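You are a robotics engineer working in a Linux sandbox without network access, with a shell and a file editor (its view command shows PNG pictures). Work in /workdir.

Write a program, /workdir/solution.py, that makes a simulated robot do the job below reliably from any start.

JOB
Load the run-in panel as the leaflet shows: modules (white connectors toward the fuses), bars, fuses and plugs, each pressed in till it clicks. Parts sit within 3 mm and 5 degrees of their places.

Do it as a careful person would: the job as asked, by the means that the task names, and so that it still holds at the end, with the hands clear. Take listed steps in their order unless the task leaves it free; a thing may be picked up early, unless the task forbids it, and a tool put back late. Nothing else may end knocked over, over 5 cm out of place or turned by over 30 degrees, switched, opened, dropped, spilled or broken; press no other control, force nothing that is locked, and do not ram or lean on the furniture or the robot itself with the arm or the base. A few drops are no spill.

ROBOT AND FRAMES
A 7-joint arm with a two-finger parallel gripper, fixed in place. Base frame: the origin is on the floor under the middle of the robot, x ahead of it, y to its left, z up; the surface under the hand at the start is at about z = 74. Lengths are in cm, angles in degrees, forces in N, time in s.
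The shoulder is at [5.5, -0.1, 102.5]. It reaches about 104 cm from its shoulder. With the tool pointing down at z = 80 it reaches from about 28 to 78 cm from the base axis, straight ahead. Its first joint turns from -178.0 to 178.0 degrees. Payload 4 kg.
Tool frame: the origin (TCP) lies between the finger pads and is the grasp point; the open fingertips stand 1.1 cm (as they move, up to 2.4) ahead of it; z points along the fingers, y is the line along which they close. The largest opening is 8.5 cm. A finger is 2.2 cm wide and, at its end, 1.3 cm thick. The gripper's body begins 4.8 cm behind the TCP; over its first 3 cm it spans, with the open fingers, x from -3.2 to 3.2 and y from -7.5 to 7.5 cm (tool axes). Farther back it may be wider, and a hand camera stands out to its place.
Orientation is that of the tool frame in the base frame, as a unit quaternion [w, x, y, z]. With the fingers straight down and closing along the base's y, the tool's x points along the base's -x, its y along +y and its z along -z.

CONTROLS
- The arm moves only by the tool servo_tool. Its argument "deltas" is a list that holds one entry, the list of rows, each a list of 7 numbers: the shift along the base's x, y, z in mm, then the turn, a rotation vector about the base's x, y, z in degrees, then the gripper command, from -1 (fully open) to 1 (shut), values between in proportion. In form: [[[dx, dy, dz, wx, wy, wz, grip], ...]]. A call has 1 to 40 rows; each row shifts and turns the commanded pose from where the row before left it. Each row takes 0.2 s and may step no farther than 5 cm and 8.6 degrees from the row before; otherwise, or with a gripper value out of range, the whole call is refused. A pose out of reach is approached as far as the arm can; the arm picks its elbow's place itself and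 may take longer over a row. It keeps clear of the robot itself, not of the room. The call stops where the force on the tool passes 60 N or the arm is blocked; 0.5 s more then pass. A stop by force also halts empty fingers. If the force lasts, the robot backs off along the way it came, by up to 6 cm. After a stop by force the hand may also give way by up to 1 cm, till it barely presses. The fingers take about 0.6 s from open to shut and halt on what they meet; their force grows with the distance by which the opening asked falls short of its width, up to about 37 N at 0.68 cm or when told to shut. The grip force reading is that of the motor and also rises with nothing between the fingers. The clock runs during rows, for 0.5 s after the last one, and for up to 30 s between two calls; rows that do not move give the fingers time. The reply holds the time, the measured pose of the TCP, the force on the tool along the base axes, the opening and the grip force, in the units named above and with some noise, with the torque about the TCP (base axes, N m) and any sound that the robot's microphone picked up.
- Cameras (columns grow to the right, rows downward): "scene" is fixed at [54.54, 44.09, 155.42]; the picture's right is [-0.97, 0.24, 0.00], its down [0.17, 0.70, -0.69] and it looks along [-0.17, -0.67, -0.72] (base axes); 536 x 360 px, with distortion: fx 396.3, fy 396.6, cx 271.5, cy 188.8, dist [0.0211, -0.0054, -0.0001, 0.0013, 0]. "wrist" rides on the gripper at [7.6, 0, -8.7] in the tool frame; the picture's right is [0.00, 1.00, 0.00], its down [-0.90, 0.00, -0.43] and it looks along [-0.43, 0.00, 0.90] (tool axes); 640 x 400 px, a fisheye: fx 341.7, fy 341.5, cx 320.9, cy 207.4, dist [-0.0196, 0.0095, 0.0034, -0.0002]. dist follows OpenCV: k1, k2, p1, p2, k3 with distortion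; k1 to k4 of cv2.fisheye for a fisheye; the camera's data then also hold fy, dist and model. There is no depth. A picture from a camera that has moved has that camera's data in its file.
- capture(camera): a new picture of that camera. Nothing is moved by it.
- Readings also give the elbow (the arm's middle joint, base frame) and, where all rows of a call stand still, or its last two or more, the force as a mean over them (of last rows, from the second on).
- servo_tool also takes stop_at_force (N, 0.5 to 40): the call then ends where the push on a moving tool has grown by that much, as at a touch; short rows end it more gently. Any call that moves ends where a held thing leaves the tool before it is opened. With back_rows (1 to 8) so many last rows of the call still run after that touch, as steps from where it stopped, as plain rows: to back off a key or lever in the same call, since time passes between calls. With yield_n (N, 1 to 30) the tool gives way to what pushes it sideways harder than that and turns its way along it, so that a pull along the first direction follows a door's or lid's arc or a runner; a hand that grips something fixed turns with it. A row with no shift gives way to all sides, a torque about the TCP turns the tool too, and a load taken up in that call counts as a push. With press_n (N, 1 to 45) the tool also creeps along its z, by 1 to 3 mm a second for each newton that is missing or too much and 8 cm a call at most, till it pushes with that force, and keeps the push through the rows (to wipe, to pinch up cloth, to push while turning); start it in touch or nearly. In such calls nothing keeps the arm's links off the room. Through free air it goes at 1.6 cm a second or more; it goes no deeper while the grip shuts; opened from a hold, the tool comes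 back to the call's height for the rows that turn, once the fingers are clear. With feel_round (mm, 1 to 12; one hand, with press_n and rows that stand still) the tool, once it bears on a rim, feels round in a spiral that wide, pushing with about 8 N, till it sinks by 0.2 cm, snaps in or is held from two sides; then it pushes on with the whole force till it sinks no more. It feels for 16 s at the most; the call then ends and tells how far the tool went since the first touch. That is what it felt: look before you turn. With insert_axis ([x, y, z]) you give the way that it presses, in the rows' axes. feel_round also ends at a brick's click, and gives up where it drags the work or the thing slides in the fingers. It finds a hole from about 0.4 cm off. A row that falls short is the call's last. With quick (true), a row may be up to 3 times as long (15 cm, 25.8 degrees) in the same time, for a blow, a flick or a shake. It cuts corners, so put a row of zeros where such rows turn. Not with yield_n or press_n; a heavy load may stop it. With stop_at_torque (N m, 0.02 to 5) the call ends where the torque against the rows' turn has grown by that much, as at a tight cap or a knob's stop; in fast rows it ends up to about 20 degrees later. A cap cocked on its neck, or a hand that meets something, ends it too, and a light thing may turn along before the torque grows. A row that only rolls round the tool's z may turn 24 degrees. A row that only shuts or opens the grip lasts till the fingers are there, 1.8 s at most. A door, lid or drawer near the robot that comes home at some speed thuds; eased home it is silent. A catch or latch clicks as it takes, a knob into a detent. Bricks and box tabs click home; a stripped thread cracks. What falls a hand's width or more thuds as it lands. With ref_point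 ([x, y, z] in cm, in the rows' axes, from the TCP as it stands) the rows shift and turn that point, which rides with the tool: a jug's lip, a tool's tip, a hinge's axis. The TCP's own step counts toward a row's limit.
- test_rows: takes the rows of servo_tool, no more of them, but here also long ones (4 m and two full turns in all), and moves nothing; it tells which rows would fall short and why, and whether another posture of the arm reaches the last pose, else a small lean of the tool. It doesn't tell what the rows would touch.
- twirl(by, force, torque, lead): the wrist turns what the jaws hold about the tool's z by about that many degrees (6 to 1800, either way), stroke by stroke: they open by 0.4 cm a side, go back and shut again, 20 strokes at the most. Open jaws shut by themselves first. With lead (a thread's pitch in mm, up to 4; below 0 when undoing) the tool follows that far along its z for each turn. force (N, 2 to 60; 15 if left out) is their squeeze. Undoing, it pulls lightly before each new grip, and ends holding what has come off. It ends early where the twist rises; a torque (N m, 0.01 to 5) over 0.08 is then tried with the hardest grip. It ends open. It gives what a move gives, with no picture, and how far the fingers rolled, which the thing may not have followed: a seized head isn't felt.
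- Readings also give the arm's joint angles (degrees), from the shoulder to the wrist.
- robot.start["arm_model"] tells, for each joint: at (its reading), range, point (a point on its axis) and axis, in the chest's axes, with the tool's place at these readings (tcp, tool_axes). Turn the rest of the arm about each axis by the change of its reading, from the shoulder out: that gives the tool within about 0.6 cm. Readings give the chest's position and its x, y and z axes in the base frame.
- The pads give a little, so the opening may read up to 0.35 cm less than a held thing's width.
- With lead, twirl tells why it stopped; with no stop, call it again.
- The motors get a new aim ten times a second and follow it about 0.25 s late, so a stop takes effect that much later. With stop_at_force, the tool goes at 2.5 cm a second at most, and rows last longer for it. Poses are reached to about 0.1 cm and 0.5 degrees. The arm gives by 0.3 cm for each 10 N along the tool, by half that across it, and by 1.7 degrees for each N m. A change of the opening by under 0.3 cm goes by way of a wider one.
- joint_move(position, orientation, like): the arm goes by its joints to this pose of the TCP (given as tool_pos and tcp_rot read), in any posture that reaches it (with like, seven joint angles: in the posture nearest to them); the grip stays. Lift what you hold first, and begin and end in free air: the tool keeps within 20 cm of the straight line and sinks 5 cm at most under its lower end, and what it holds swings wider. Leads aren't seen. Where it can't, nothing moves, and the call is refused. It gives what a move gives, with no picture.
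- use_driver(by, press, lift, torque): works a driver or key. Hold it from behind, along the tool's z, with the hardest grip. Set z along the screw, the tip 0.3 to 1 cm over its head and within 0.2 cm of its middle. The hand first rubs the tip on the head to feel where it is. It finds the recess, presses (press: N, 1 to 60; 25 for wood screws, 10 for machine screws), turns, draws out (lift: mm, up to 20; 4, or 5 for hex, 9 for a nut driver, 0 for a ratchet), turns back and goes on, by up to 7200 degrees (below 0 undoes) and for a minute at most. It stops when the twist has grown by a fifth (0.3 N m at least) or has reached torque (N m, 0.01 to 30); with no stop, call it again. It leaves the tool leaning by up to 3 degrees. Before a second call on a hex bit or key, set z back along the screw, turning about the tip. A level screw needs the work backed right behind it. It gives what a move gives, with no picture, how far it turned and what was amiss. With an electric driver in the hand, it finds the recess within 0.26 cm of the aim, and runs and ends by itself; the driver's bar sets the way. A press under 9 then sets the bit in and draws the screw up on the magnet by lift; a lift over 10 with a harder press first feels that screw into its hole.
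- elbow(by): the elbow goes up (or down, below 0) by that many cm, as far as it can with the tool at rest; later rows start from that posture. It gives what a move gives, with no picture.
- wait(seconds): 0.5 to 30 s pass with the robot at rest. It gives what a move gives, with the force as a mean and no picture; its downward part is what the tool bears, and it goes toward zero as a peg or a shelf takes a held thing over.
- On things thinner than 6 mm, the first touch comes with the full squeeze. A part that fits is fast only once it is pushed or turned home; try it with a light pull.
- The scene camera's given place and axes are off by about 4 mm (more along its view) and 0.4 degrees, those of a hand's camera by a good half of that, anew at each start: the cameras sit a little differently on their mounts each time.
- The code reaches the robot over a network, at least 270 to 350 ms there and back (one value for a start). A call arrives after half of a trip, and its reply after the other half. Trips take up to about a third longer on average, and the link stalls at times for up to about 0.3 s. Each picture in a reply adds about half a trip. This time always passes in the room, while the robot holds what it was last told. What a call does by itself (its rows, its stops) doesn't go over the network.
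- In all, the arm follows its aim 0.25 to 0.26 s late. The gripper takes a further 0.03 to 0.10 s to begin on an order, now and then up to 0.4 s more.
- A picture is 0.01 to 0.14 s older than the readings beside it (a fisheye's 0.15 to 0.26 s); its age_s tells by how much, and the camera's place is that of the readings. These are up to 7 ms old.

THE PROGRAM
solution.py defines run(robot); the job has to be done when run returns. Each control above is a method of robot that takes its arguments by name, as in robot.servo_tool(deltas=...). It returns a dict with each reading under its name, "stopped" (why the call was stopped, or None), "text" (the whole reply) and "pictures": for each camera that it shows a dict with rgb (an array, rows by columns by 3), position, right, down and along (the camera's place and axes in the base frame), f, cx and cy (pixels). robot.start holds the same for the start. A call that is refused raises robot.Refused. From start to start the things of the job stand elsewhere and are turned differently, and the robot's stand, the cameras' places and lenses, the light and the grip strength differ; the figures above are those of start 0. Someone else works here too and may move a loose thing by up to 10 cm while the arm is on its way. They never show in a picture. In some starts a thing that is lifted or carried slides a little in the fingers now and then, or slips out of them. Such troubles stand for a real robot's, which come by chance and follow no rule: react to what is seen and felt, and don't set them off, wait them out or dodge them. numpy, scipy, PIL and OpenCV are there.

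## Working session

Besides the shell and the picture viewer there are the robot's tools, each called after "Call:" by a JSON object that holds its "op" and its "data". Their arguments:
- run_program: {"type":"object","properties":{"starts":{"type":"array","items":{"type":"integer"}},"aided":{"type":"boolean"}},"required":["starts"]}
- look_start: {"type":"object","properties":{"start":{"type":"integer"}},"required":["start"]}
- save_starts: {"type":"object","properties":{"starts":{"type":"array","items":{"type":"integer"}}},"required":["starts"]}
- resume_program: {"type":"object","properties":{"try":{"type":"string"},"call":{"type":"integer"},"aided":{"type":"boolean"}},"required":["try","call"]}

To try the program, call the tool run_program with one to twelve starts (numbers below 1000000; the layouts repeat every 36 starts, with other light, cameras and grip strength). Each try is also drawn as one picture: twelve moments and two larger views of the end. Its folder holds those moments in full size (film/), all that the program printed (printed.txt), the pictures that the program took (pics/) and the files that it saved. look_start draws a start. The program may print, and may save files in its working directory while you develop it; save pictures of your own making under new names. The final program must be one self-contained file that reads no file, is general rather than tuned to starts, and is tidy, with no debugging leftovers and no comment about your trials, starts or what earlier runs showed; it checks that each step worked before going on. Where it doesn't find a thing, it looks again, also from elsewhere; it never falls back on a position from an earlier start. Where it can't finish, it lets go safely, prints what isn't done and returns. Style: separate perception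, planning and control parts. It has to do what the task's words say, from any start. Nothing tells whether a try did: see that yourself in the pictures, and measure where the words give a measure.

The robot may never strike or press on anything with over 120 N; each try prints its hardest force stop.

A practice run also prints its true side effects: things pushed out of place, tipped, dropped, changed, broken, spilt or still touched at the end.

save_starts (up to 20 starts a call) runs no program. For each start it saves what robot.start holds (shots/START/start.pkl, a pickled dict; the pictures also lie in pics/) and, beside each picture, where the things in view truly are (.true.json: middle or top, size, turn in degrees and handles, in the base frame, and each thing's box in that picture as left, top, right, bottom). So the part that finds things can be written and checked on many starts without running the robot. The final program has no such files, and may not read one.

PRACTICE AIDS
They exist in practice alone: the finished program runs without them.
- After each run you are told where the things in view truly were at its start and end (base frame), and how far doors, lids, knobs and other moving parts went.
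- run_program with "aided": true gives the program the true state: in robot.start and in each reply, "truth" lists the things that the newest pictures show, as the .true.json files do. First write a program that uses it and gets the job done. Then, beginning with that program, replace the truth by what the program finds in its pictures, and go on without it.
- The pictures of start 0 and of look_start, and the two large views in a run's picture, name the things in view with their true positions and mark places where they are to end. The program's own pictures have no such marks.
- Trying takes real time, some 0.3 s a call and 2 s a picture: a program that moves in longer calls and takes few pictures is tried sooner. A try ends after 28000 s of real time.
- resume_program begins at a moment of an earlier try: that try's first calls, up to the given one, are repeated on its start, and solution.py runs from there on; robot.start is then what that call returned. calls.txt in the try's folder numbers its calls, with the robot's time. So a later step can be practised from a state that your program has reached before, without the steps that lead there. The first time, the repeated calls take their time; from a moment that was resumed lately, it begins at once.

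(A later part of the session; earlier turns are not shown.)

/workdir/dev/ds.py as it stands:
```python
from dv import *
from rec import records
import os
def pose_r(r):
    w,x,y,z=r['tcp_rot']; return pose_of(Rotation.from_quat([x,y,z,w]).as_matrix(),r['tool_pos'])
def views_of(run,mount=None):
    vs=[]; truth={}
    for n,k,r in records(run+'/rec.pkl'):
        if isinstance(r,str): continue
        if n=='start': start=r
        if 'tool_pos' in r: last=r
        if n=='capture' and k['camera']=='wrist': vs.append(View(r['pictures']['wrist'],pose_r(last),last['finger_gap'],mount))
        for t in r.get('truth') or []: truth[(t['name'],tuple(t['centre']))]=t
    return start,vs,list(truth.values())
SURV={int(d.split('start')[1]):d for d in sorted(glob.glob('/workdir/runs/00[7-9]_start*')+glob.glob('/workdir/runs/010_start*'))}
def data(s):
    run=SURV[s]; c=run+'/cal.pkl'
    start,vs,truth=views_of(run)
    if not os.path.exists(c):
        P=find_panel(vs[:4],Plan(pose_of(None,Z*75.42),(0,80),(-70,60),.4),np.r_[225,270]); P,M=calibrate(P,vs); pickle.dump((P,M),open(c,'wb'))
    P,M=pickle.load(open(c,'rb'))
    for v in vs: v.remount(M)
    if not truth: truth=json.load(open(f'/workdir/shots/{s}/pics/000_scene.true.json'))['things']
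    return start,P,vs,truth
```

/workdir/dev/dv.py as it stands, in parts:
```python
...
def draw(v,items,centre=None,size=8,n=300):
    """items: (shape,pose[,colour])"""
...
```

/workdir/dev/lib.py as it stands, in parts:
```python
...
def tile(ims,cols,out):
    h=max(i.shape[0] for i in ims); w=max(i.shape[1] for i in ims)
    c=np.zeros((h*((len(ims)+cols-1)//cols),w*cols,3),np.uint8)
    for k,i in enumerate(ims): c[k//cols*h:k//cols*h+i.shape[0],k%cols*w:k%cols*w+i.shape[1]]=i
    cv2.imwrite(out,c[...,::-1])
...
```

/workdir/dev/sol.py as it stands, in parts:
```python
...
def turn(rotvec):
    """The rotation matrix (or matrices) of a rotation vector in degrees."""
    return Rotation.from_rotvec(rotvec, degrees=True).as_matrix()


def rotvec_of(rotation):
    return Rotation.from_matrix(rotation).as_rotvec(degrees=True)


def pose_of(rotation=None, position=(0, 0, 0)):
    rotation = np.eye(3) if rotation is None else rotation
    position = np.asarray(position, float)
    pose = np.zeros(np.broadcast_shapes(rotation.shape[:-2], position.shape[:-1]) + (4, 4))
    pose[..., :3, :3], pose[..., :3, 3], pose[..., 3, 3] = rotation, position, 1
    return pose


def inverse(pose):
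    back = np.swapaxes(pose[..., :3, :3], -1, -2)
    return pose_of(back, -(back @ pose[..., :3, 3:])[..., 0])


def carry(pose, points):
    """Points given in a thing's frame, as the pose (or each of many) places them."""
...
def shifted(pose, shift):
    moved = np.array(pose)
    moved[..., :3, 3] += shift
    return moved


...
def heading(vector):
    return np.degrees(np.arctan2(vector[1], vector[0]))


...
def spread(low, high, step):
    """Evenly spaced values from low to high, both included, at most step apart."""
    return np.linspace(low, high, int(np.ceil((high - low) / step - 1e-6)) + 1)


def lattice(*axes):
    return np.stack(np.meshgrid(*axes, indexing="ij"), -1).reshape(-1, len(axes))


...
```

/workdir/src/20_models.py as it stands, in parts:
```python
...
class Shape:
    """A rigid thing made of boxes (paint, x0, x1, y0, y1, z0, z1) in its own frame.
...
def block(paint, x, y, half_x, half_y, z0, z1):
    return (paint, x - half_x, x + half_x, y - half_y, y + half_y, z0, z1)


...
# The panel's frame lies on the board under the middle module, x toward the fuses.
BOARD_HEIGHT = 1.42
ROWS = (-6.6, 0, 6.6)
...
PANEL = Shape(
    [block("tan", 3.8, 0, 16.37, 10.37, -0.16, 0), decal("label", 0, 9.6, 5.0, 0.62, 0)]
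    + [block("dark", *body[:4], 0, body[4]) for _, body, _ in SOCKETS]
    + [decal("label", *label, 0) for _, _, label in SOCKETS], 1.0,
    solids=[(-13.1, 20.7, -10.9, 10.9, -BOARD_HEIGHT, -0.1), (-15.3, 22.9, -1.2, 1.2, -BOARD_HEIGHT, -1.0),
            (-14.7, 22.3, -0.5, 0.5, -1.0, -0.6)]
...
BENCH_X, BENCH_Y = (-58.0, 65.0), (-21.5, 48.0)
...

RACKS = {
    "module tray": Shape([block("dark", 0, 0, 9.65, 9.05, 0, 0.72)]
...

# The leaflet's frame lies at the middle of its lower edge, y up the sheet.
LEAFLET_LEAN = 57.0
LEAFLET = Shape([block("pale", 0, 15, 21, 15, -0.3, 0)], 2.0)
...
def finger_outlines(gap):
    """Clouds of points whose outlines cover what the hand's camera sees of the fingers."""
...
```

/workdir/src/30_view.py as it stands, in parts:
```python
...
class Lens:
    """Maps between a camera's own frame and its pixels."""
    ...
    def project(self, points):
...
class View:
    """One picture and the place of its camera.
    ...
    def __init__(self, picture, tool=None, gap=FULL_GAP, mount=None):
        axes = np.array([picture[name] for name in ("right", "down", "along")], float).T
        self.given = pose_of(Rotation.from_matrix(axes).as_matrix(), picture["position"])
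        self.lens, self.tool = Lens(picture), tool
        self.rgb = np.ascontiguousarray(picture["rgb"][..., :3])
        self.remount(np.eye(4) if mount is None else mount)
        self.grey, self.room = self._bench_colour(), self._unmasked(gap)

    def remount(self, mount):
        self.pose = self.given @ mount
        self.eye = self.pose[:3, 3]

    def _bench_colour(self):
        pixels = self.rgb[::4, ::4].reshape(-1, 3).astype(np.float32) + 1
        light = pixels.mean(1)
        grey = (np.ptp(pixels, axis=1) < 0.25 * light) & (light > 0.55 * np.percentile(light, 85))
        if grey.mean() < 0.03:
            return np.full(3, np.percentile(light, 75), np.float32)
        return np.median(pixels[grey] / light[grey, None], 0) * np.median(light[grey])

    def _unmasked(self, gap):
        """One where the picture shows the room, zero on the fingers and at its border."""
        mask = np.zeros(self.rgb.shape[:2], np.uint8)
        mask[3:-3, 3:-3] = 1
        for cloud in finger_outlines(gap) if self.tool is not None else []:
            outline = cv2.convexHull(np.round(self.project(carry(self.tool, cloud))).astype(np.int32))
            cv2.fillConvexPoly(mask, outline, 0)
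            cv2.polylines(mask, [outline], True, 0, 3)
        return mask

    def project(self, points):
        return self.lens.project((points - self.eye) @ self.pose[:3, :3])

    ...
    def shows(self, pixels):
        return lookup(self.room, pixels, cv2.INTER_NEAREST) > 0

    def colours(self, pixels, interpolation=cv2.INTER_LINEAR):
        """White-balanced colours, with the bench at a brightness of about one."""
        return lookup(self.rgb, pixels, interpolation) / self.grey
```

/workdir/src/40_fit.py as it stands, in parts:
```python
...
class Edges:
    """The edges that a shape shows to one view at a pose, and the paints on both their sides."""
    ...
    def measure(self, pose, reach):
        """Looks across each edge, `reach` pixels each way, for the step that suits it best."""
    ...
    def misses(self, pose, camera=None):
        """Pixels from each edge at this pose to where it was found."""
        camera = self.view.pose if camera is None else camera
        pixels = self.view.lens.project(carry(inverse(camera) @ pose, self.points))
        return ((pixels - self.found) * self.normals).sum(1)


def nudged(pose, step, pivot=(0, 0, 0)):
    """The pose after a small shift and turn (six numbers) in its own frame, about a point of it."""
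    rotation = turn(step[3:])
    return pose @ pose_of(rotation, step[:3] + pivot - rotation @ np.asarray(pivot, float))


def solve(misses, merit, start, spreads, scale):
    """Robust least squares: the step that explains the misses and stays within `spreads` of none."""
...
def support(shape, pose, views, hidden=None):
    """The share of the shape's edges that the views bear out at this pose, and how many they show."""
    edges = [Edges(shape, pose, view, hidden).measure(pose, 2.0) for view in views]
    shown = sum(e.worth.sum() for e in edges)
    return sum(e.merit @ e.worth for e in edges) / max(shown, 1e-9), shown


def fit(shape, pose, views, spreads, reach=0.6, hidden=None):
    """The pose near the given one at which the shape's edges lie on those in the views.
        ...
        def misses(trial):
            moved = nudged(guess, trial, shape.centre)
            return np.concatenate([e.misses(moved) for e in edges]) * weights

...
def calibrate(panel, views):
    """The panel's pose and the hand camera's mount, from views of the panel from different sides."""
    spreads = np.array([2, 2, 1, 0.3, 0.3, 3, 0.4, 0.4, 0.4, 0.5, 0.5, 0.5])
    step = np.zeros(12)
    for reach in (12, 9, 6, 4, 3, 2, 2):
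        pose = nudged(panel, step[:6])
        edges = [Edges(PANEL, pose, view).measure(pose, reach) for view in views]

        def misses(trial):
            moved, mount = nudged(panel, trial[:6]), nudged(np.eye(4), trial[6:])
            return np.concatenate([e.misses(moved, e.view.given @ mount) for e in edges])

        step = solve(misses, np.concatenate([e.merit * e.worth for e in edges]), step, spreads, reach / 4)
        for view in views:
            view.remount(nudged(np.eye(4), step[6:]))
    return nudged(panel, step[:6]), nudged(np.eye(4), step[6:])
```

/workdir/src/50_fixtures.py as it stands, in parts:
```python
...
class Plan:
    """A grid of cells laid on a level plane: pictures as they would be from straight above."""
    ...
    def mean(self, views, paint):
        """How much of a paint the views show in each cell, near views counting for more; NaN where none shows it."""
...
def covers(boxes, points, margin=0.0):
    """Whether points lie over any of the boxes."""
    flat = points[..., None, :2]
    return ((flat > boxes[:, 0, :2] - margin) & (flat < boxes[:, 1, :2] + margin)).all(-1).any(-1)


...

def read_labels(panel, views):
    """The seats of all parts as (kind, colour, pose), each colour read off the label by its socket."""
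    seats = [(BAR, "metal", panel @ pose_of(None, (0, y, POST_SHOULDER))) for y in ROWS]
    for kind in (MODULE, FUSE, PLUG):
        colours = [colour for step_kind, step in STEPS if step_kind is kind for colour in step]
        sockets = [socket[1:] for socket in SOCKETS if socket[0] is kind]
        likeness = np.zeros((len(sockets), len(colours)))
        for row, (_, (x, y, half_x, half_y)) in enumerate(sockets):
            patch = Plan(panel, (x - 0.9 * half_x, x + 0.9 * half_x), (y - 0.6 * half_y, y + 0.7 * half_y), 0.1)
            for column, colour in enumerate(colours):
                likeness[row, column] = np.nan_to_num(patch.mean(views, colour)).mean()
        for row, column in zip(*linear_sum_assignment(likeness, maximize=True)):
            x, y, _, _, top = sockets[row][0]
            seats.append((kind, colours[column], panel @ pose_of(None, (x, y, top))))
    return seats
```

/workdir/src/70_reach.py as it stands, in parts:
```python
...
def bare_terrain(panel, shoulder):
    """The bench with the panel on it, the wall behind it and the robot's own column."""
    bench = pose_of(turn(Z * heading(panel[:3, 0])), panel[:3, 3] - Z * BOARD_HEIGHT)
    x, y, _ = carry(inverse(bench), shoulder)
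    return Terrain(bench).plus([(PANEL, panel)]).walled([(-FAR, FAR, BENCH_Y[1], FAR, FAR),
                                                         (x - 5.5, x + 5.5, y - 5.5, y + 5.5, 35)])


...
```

View /workdir/v/a.png

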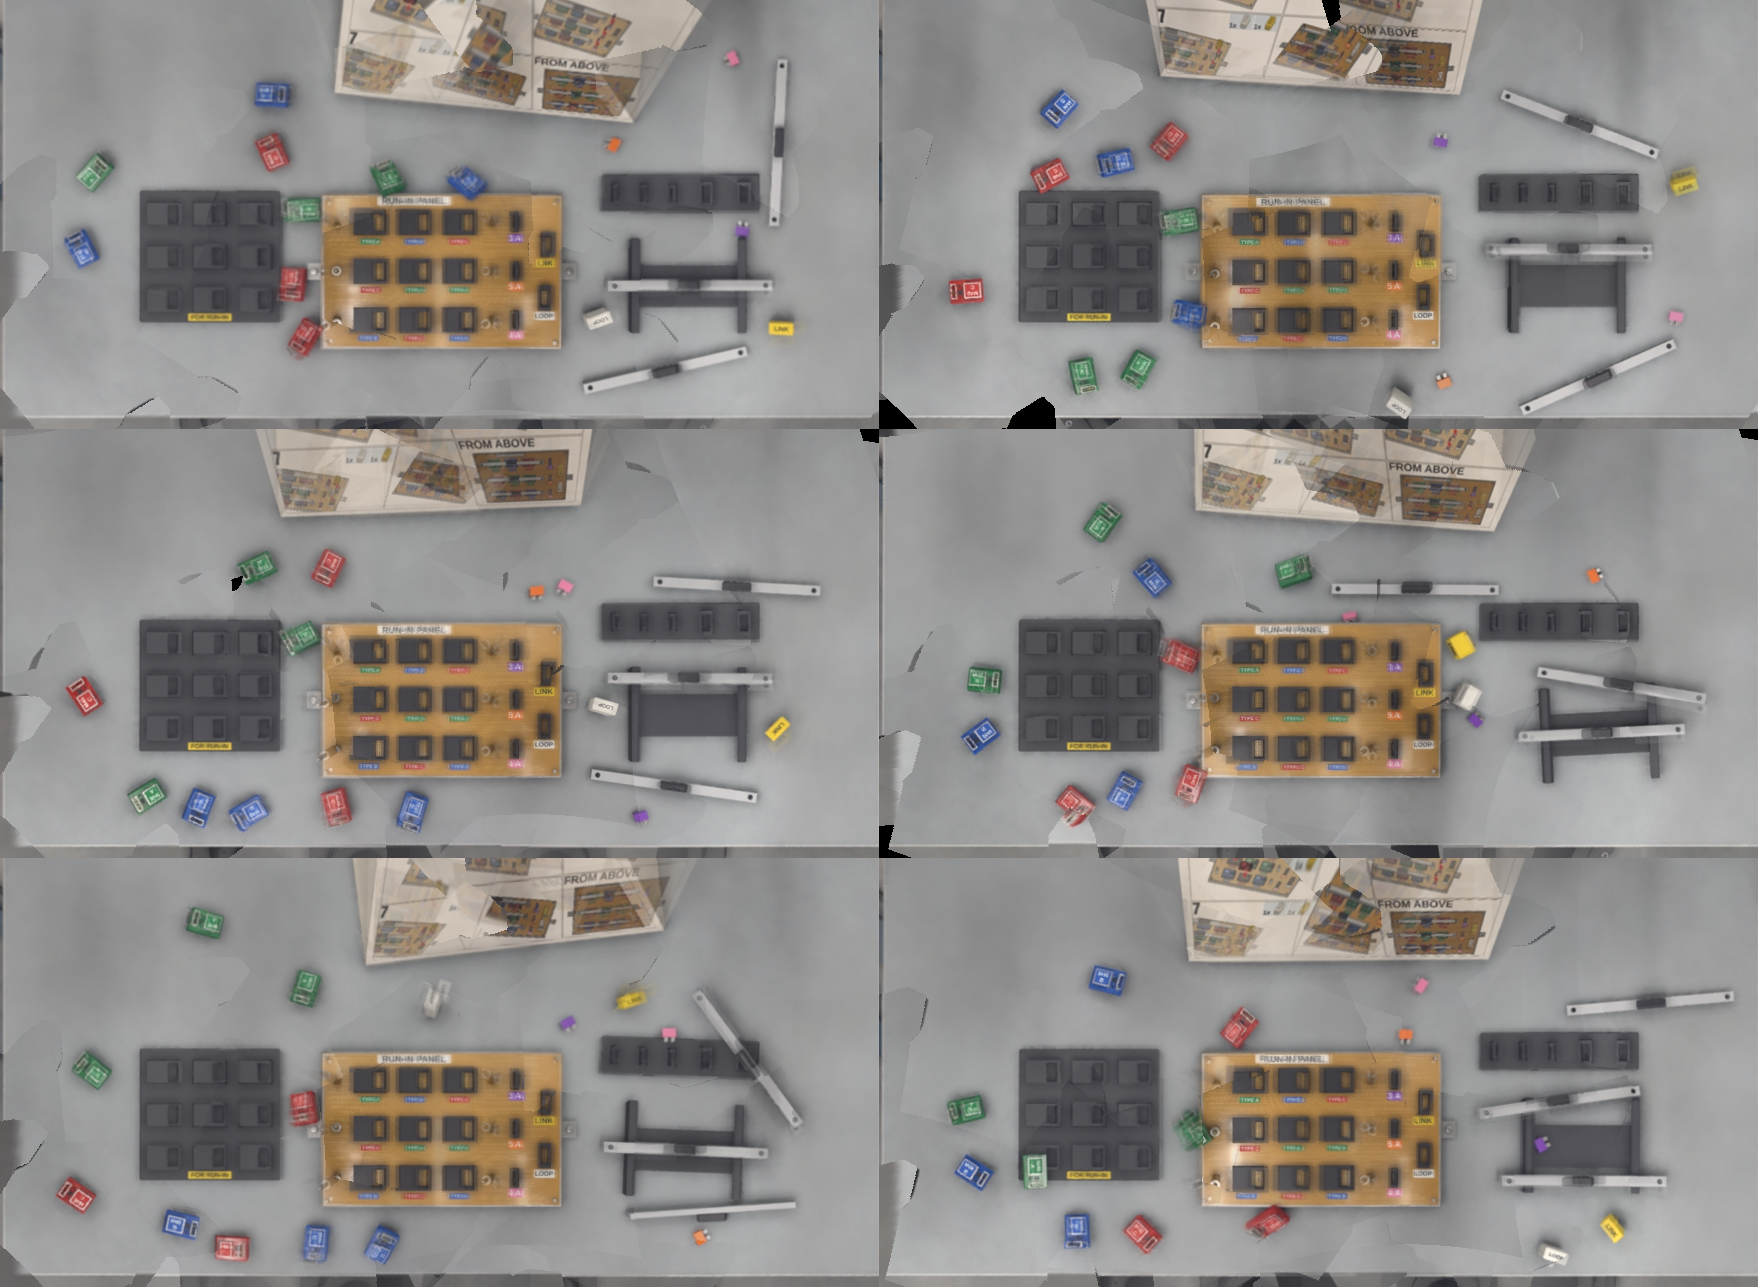

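```bash
cd /workdir; python3 - <<'E'
p='/workdir/src/30_view.py'; s=open(p).read()
s=s.replace('''        self.lens, self.tool = Lens(picture), tool
''','''        self.lens, self.tool, self.gap = Lens(picture), tool, gap
''').replace('''        self.remount(np.eye(4) if mount is None else mount)
        self.grey, self.room = self._bench_colour(), self._unmasked(gap)
''','''        self.grey = self._bench_colour()
        self.remount(np.eye(4) if mount is None else mount)
''').replace('''        self.eye = self.pose[:3, 3]

''','''        self.eye = self.pose[:3, 3]
        self.room = self._unmasked()

''').replace("def _unmasked(self, gap):","def _unmasked(self):").replace("finger_outlines(gap) if","finger_outlines(self.gap) if")
open(p,'w').write(s)
p='/workdir/src/40_fit.py'; s=open(p).read()
s=s.replace("spreads = np.array([2, 2, 1, 0.3, 0.3, 3,","spreads = np.array([2, 2, 1, 0.003, 0.003, 3,")
open(p,'w').write(s)
p='/workdir/src/50_fixtures.py'; s=open(p).read()
s=s.replace('''def read_labels(''','''def find_racks(bench, views):
    """The dark racks that stand on the bench, as (shape, pose)."""
    plan = Plan(shifted(bench, 0.7 * Z), BENCH_X, (BENCH_Y[0], 35), 0.4)
    dark = 2 * plan.mean(views, "dark") - 1
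    dark[covers(PANEL.solids, carry(inverse(bench), plan.points))] = -1
    racks = []
    for shape in RACKS:
        def pattern(points):
            return 2.0 * covers(shape.boxes, points) - covers(shape.boxes, points, 1.2)

        pose, score = plan.best(dark, pattern, shape.radius + 2, np.arange(-90, 90, 4))
        if score > 0.3:
            pose = fit(shape, shifted(pose, -0.7 * Z), views, (1, 1, 0.001, 0.001, 0.001, 3))
            dark[covers(shape.boxes, carry(inverse(pose), plan.points), 0.4)] = -1
            racks.append((shape, pose))
    return racks


def find_leaflet(bench, views):
    """The pose at which the outline of the sheet parts bright paper from what lies behind it."""
    half, length = LEAFLET.high[:2]
    across, up = spread(2 - half, half - 2, 2.5), spread(2, length - 2, 3)
    rim = np.vstack([lattice(across, [0, length], [0]), lattice([-half, half], up, [0])])
    inward = -0.7 * np.where(np.abs(rim - LEAFLET.centre) > [half - 1, length / 2 - 1, 1], np.sign(rim - LEAFLET.centre), 0)
    best = np.array([3.0, 28.0, 0.0])
    for reach, step in (((12, 10, 14), (1.5, 1, 2)), ((1.5, 1, 2), (0.5, 0.25, 0.5))):
        trials = best + lattice(*(spread(-r, r, s) for r, s in zip(reach, step)))
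        poses = bench @ pose_of(turn(Z * trials[:, 2:]) @ turn(X * LEAFLET_LEAN), trials * [1, 1, 0] + 0.3 * Z)
        score = 0
        for view in views:
            inside, outside = (view.project(carry(poses, rim + side * inward)) for side in (1, -1))
            step = (view.colours(inside) - view.colours(outside))[..., 0]
            score = score + (np.clip(step, -0.2, 0.2) * view.shows(inside) * view.shows(outside)).sum(1)
        best, pose = trials[score.argmax()], poses[score.argmax()]
    return pose


def read_labels(''')
open(p,'w').write(s)
p='/workdir/src/20_models.py'; s=open(p).read()
a=s.index('RACKS = {'); b=s.index('# The leaflet\'s frame')
s=s[:a]+'''# The emptied module carrier, bar rest and fuse stand.
RACKS = [Shape([block("dark", 0, 0, 9.7, 9.1, 0, 0.7)]
               + [block("dark", x, y, 2.4, 1.7, 0.7, 1.25) for x in (-6.4, 0, 6.4) for y in (-6, 0, 6)], 1.0),
         Shape([block("dark", 0, 0, 6.9, 3, 0, 0.4)]
               + [block("dark", x, 0, 0.6, 6.6, 0, 1.2) for x in (-7.5, 7.5)], 0.8),
         Shape([block("dark", 0, 0, 11, 2.6, 0, 0.58)]
               + [block("dark", x, 0, 0.6, 1.3, 0.58, 1.38) for x in (-9.2, -5.2, -1.2)]
               + [block("dark", x, 0, 0.9, 1.7, 0.58, 1.33) for x in (3.65, 8.85)], 0.8)]

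'''+s[b:]
open(p,'w').write(s)
p='/workdir/src/70_reach.py'; s=open(p).read()
s=s.replace('''    bench = pose_of(turn(Z * heading(panel[:3, 0])), panel[:3, 3] - Z * BOARD_HEIGHT)
''','''    bench = shifted(panel, -Z * BOARD_HEIGHT)
''')
open(p,'w').write(s)
p='/workdir/src/50_fixtures.py'; s=open(p).read()
s=s.replace("pose, score = plan.best(dark, pattern, shape.radius + 2, np.arange(-90, 90, 4))","pose, score = plan.best(dark, pattern, shape.radius + 2, np.arange(-88, 90, 4))")
open(p,'w').write(s)
E
sed -i 's/^BOARD_HEIGHT = 1.42/BOARD_HEIGHT = 1.4/' src/20_models.py; ./build.sh; rm runs/*/cal.pkl; cat > dev/t5.py <<'E'
from ds import *
for s in SURV:
    st,P,vs,tr=data(s); B=shifted(P,-Z*1.4); t=time.time()
    R=find_racks(B,vs); t1=time.time(); L=find_leaflet(B,vs+[View(st['pictures']['scene'])]); t2=time.time()
    pickle.dump(([(RACKS.index(a),b) for a,b in R],L),open(SURV[s]+'/fix.pkl','wb'))
    o=f'{s} z={P[2,3]:.2f} '
    for sh,p in R: q=inverse(B)@p; o+=f'[{q[0,3]:.2f} {q[1,3]:.2f} {heading(q[:3,0]):.1f} s{support(sh,p,vs)[0]:.2f}] '
    q=inverse(B)@L; o+=f'L {q[0,3]:.1f} {q[1,3]:.1f} {heading(q[:3,0]):.1f}'
    for a in tr:
        if 'leaflet' in a['name']: o+=f" true {carry(inverse(L@pose_of(turn(X*-57))),a['centre']).round(1)} {(a['yaw']-heading(L[:3,0])+90)%180-90:.1f}"
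    print(o,f'{t1-t:.1f} {t2-t1:.1f}')
E
python3 dev/t5.py
```

```text
0 z=75.41 [-28.79 1.97 0.1 s0.55] [34.44 10.59 -0.0 s0.22] L 9.0 28.0 -0.0 3.2 3.6
1 z=75.41 [-28.78 1.97 -0.1 s0.43] [34.07 10.60 -0.1 s0.18] L 9.5 22.7 -5.0 3.0 2.5
3 z=75.43 [-28.77 1.97 -0.0 s0.53] [33.87 10.60 -0.0 s0.20] L 2.5 26.0 -2.5 3.0 2.4
10 z=75.41 [-28.80 1.99 -0.0 s0.53] [35.10 9.33 0.5 s0.22] L 4.5 23.2 2.0 true [-0.2  9.9 13. ] 1.0 3.0 2.6
11 z=75.41 [-28.79 2.00 0.0 s0.44] [38.34 -2.02 -0.1 s0.50] [37.31 11.02 0.1 s0.62] L -5.0 22.7 7.5 3.5 2.7
12 z=75.40 [-28.83 1.95 -0.0 s0.47] [38.30 -2.03 -0.0 s0.55] [37.29 11.01 -0.1 s0.65] L 2.0 26.2 2.5 3.4 2.5
13 z=75.43 [-26.98 1.30 -0.6 s0.56] [34.45 10.60 0.0 s0.27] L 1.0 23.7 -7.0 2.9 2.5
14 z=75.43 [-28.79 1.97 -0.0 s0.54] [34.47 10.62 0.0 s0.23] L 6.5 25.0 -4.0 2.9 2.4
2 z=75.40 [-28.78 1.98 -0.1 s0.55] [34.19 -2.07 -1.5 s0.66] [39.19 11.86 -3.9 s0.70] L -0.5 25.5 -3.0 3.3 2.5
4 z=75.39 [-28.76 1.98 -0.1 s0.53] [37.75 -2.96 -2.3 s0.64] [37.24 10.12 -2.3 s0.60] L 14.0 25.2 7.0 3.4 2.5
5 z=75.51 [-28.63 2.09 -0.0 s0.46] [34.45 10.61 -0.0 s0.19] L 13.5 22.2 5.0 2.9 2.5
6 z=75.41 [-28.79 1.94 -0.0 s0.54] [39.70 -0.78 -0.1 s0.63] [37.30 11.01 -0.0 s0.61] L 7.0 20.3 -4.0 3.3 2.3
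7 z=75.41 [-28.05 2.47 1.0 s0.47] [38.33 -2.00 -0.1 s0.71] [36.74 12.02 3.0 s0.66] L 10.5 22.0 -2.5 3.3 2.5
8 z=75.47 [-28.74 1.96 -0.1 s0.48] [34.47 10.59 -0.0 s0.21] L 6.0 23.2 0.0 2.9 2.5
9 z=75.45 [-28.63 2.11 0.1 s0.47] [38.72 11.42 1.9 s0.20] L 9.5 26.5 -4.5 true [ 0.3  9.7 13. ] 0.5 3.0 2.6
```

```bash
cd /workdir; cat > dev/t6.py <<'E'
from ds import *
for s in (5,8,11):
    st,P,vs,tr=data(s); M=inverse(vs[0].given)@vs[0].pose; print(s,M[:3,3].round(2),rotvec_of(M[:3,:3]).round(2),st['pictures']['wrist']['f'],st['pictures']['wrist']['dist'])
    for v in vs:
        e=Edges(PANEL,P,v).measure(P,2); 
        if len(e.points)<150: continue
        m=e.misses(P); w=e.merit*e.worth; g=w>.4
        q=inverse(P)@fit(PANEL,P,[v],(1,1,1,.003,.003,1),.3)
        dark=np.where(e.sides[0]=='dark',1,-1)[g&((e.sides[0]=='dark')^(e.sides[1]=='dark'))]; md=m[g&((e.sides[0]=='dark')^(e.sides[1]=='dark'))]
        print('  ',len(m),f'rms {np.sqrt(np.mean(m[g]**2)):.2f} darkbias {np.mean(md*dark):.2f}',q[:3,3].round(2),round(heading(q[:3,0]),2))
st,P,vs,tr=data(5)
tile([draw(v,[(PANEL,P)],carry(P,[4,0,0]),30,600) for v in vs[:3]],3,'v/a.png')
E
python3 dev/t6.py
```

```text
5 [ 0.03 -0.08 -0.04] [ 0.03 -0.06 -0.08] 341.7 [-0.02   0.009  0.003 -0.   ]
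   649 rms 0.36 darkbias 0.00 [-0.    0.01  0.01] -0.08
   648 rms 0.23 darkbias 0.01 [ 0.   -0.   -0.01] -0.02
   638 rms 0.32 darkbias -0.01 [ 0.01 -0.   -0.03] 0.03
   588 rms 0.27 darkbias 0.05 [0.01 0.   0.02] 0.04
   245 rms 0.35 darkbias -0.02 [-0.06 -0.03  0.08] -0.03
   248 rms 0.32 darkbias -0.14 [-0.03  0.04  0.09] -0.04
   473 rms 0.37 darkbias 0.04 [0.03 0.   0.04] 0.13
   322 rms 0.42 darkbias 0.03 [-0.01 -0.   -0.03] 0.06
   351 rms 0.30 darkbias 0.02 [0.01 0.   0.02] -0.06
8 [-0.13  0.1  -0.16] [-0.2   0.08 -0.25] 341.7 [-0.02   0.009  0.003 -0.   ]
   634 rms 0.25 darkbias 0.05 [-0.   -0.01  0.02] -0.02
   613 rms 0.34 darkbias 0.05 [-0.01  0.02  0.01] 0.03
   643 rms 0.24 darkbias 0.02 [ 0.    0.   -0.01] -0.01
   631 rms 0.29 darkbias 0.09 [-0.02 -0.   -0.01] 0.05
   409 rms 0.31 darkbias 0.09 [ 0.02 -0.01  0.  ] -0.07
   427 rms 0.35 darkbias 0.06 [-0.03 -0.01 -0.02] 0.0
   573 rms 0.37 darkbias 0.04 [-0.    0.01  0.04] 0.05
   244 rms 0.34 darkbias -0.05 [0.01 0.03 0.07] 0.03
   251 rms 0.44 darkbias 0.04 [ 0.04 -0.05  0.07] 0.05
11 [0.18 0.1  0.22] [-0.06  0.06  0.08] 341.7 [-0.02   0.009  0.003 -0.   ]
   579 rms 0.27 darkbias 0.09 [-0.01 -0.01  0.03] -0.05
   576 rms 0.31 darkbias 0.07 [ 0.01 -0.   -0.01] 0.01
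   608 rms 0.27 darkbias 0.03 [-0.  0. -0.] 0.02
   621 rms 0.25 darkbias 0.10 [-0.    0.   -0.01] 0.03
   485 rms 0.26 darkbias 0.07 [ 0.01 -0.01  0.01] -0.05
   336 rms 0.41 darkbias 0.08 [-0.15  0.04  0.14] -0.28
   681 rms 0.33 darkbias 0.03 [-0.03  0.03  0.03] 0.03
   237 rms 0.35 darkbias 0.01 [-0.01  0.03  0.04] 0.02
   246 rms 0.38 darkbias 0.08 [ 0.01 -0.02  0.11] 0.01
```

View /workdir/v/a.png

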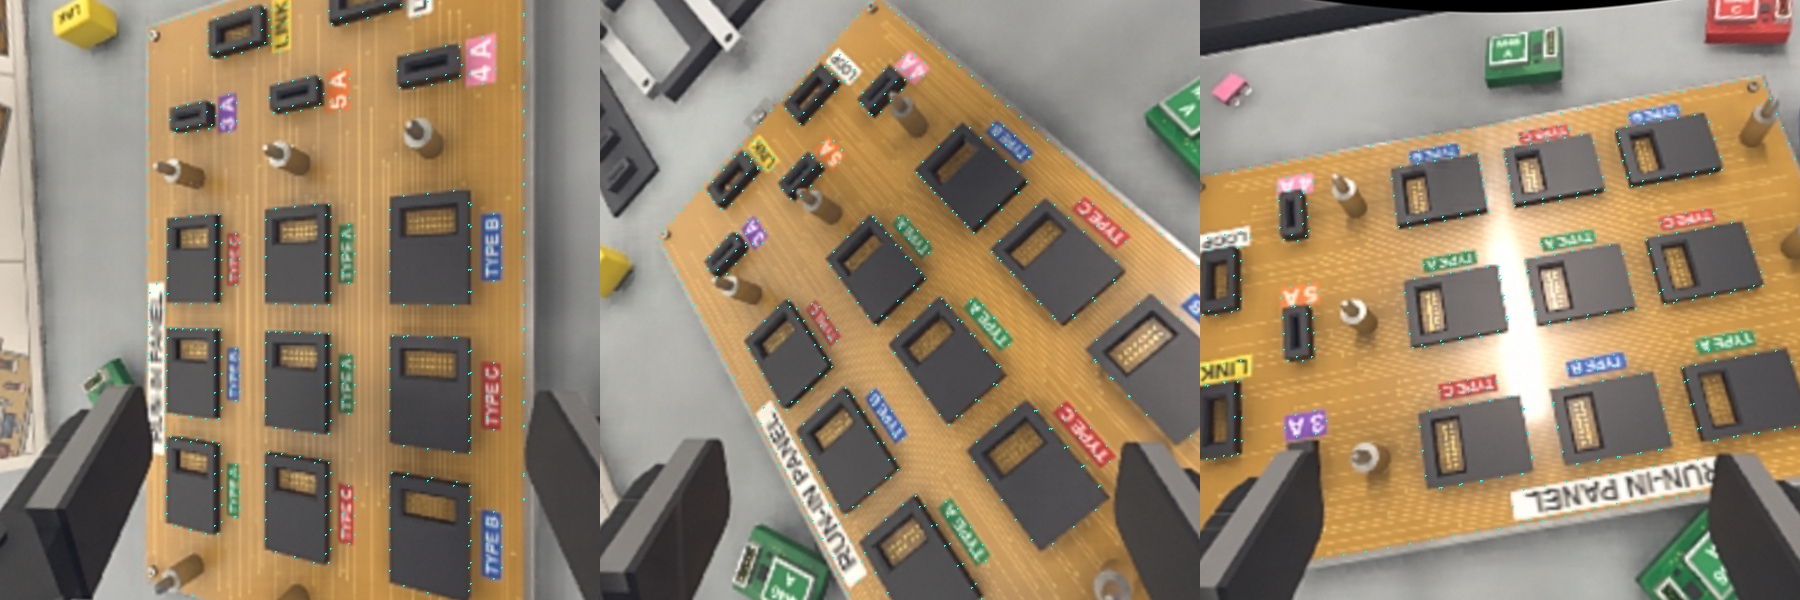

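```bash
cd /workdir; cat > dev/t6.py <<'E'
from ds import *
for s in SURV:
    st,P,vs,tr=data(s); M=inverse(vs[0].given)@vs[0].pose
    f0=vs[0].lens.focal.copy(); m0=vs[0].lens.middle.copy()
    E=[Edges(PANEL,P,v).measure(P,2) for v in vs]; E=[e for e in E if len(e.points)>100]
    o=f'{s:2d} '
    for sp in ([1e-4]*3,[1,1e-4,1e-4],[1,3,3]):
        def misses(t):
            for e in E: e.view.lens.focal=f0*(1+t[12]/100); e.view.lens.middle=m0+t[13:15]
            return np.concatenate([e.misses(nudged(P,t[:6]),e.view.given@nudged(M,t[6:12])) for e in E])
        w=np.concatenate([e.merit*e.worth for e in E])
        t=solve(misses,w,np.zeros(15),np.array([2,2,1,.003,.003,3,.4,.4,.4,.5,.5,.5]+sp),.5); m=misses(t)
        o+=f'| z={P[2,3]+t[2]:.2f} xy={nudged(P,t[:6])[:2,3].round(2)} {t[12:].round(2)} rms={np.sqrt(np.average(np.minimum(m**2,1),weights=w)):.3f} '
    print(o)
E
python3 dev/t6.py
```

```text
 0 | z=75.41 xy=[ 35.24 -34.14] [-0. -0. -0.] rms=0.319 | z=75.42 xy=[ 35.24 -34.14] [-0.23 -0.   -0.  ] rms=0.313 | z=75.42 xy=[ 35.23 -34.14] [-0.21 -0.44 -1.02] rms=0.308 
 1 | z=75.41 xy=[48.99  5.87] [ 0.  0. -0.] rms=0.341 | z=75.41 xy=[48.99  5.87] [ 0.02  0.   -0.  ] rms=0.341 | z=75.41 xy=[48.99  5.87] [0.04 0.93 0.12] rms=0.340 
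 3 | z=75.43 xy=[ 35.16 -27.06] [-0.  0. -0.] rms=0.330 | z=75.43 xy=[ 35.16 -27.06] [-0.01  0.   -0.  ] rms=0.330 | z=75.43 xy=[ 35.16 -27.06] [ 0.03  0.24 -1.31] rms=0.326 
10 | z=75.41 xy=[ 35.25 -26.95] [-0.  0. -0.] rms=0.331 | z=75.43 xy=[ 35.25 -26.95] [-0.28  0.   -0.  ] rms=0.324 | z=75.43 xy=[ 35.25 -26.95] [-0.26  0.15 -0.39] rms=0.324 
11 | z=75.41 xy=[ 38.77 -23.47] [ 0.  0. -0.] rms=0.312 | z=75.41 xy=[ 38.77 -23.47] [ 0.06  0.   -0.  ] rms=0.312 | z=75.42 xy=[ 38.76 -23.47] [ 0.09  0.2  -0.68] rms=0.311 
12 | z=75.40 xy=[ 45.82 -30.56] [-0.  0. -0.] rms=0.313 | z=75.41 xy=[ 45.82 -30.56] [-0.18  0.   -0.  ] rms=0.311 | z=75.41 xy=[ 45.82 -30.56] [-0.18  0.06 -0.11] rms=0.311 
13 | z=75.43 xy=[ 35.2  -26.99] [ 0. -0. -0.] rms=0.336 | z=75.43 xy=[ 35.2  -26.99] [ 0.02 -0.   -0.  ] rms=0.336 | z=75.43 xy=[ 35.2  -26.99] [ 0.01 -0.85 -0.24] rms=0.335 
14 | z=75.43 xy=[ 45.83 -23.44] [-0.  0. -0.] rms=0.321 | z=75.43 xy=[ 45.83 -23.44] [-0.12  0.   -0.  ] rms=0.320 | z=75.43 xy=[ 45.83 -23.44] [-0.08  1.5  -0.33] rms=0.316 
 2 | z=75.40 xy=[ 42.31 -34.07] [-0.  0. -0.] rms=0.322 | z=75.41 xy=[ 42.3  -34.07] [-0.21  0.   -0.  ] rms=0.317 | z=75.41 xy=[ 42.3  -34.07] [-0.18  0.19 -0.81] rms=0.314 
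 4 | z=75.39 xy=[ 42.22 -34.11] [ 0. -0. -0.] rms=0.321 | z=75.38 xy=[ 42.22 -34.11] [ 0.17  0.   -0.  ] rms=0.318 | z=75.38 xy=[ 42.22 -34.11] [ 0.18 -0.21 -0.42] rms=0.317 
 5 | z=75.51 xy=[39.02 20.86] [-0. -0.  0.] rms=0.319 | z=75.51 xy=[39.02 20.86] [-0.06 -0.    0.  ] rms=0.319 | z=75.51 xy=[39.02 20.86] [-0.06 -0.15  0.34] rms=0.318 
 6 | z=75.40 xy=[ 35.21 -26.96] [ 0.  0. -0.] rms=0.366 | z=75.40 xy=[ 35.21 -26.96] [ 0.02  0.   -0.  ] rms=0.366 | z=75.40 xy=[ 35.21 -26.96] [ 0.03  0.2  -0.29] rms=0.366 
 7 | z=75.41 xy=[ 45.85 -30.61] [ 0. -0. -0.] rms=0.308 | z=75.40 xy=[ 45.85 -30.61] [ 0.11  0.   -0.  ] rms=0.307 | z=75.41 xy=[ 45.85 -30.61] [ 0.11  0.12 -0.04] rms=0.307 
 8 | z=75.47 xy=[ 49.33 -27.04] [-0.  0.  0.] rms=0.328 | z=75.48 xy=[ 49.33 -27.04] [-0.1  0.   0. ] rms=0.327 | z=75.48 xy=[ 49.33 -27.04] [-0.08  1.35 -0.16] rms=0.324 
 9 | z=75.45 xy=[39.02 15.83] [-0. -0.  0.] rms=0.338 | z=75.45 xy=[39.02 15.83] [-0.11 -0.    0.  ] rms=0.337 | z=75.44 xy=[39.02 15.83] [-0.12  0.18  1.  ] rms=0.333 
```

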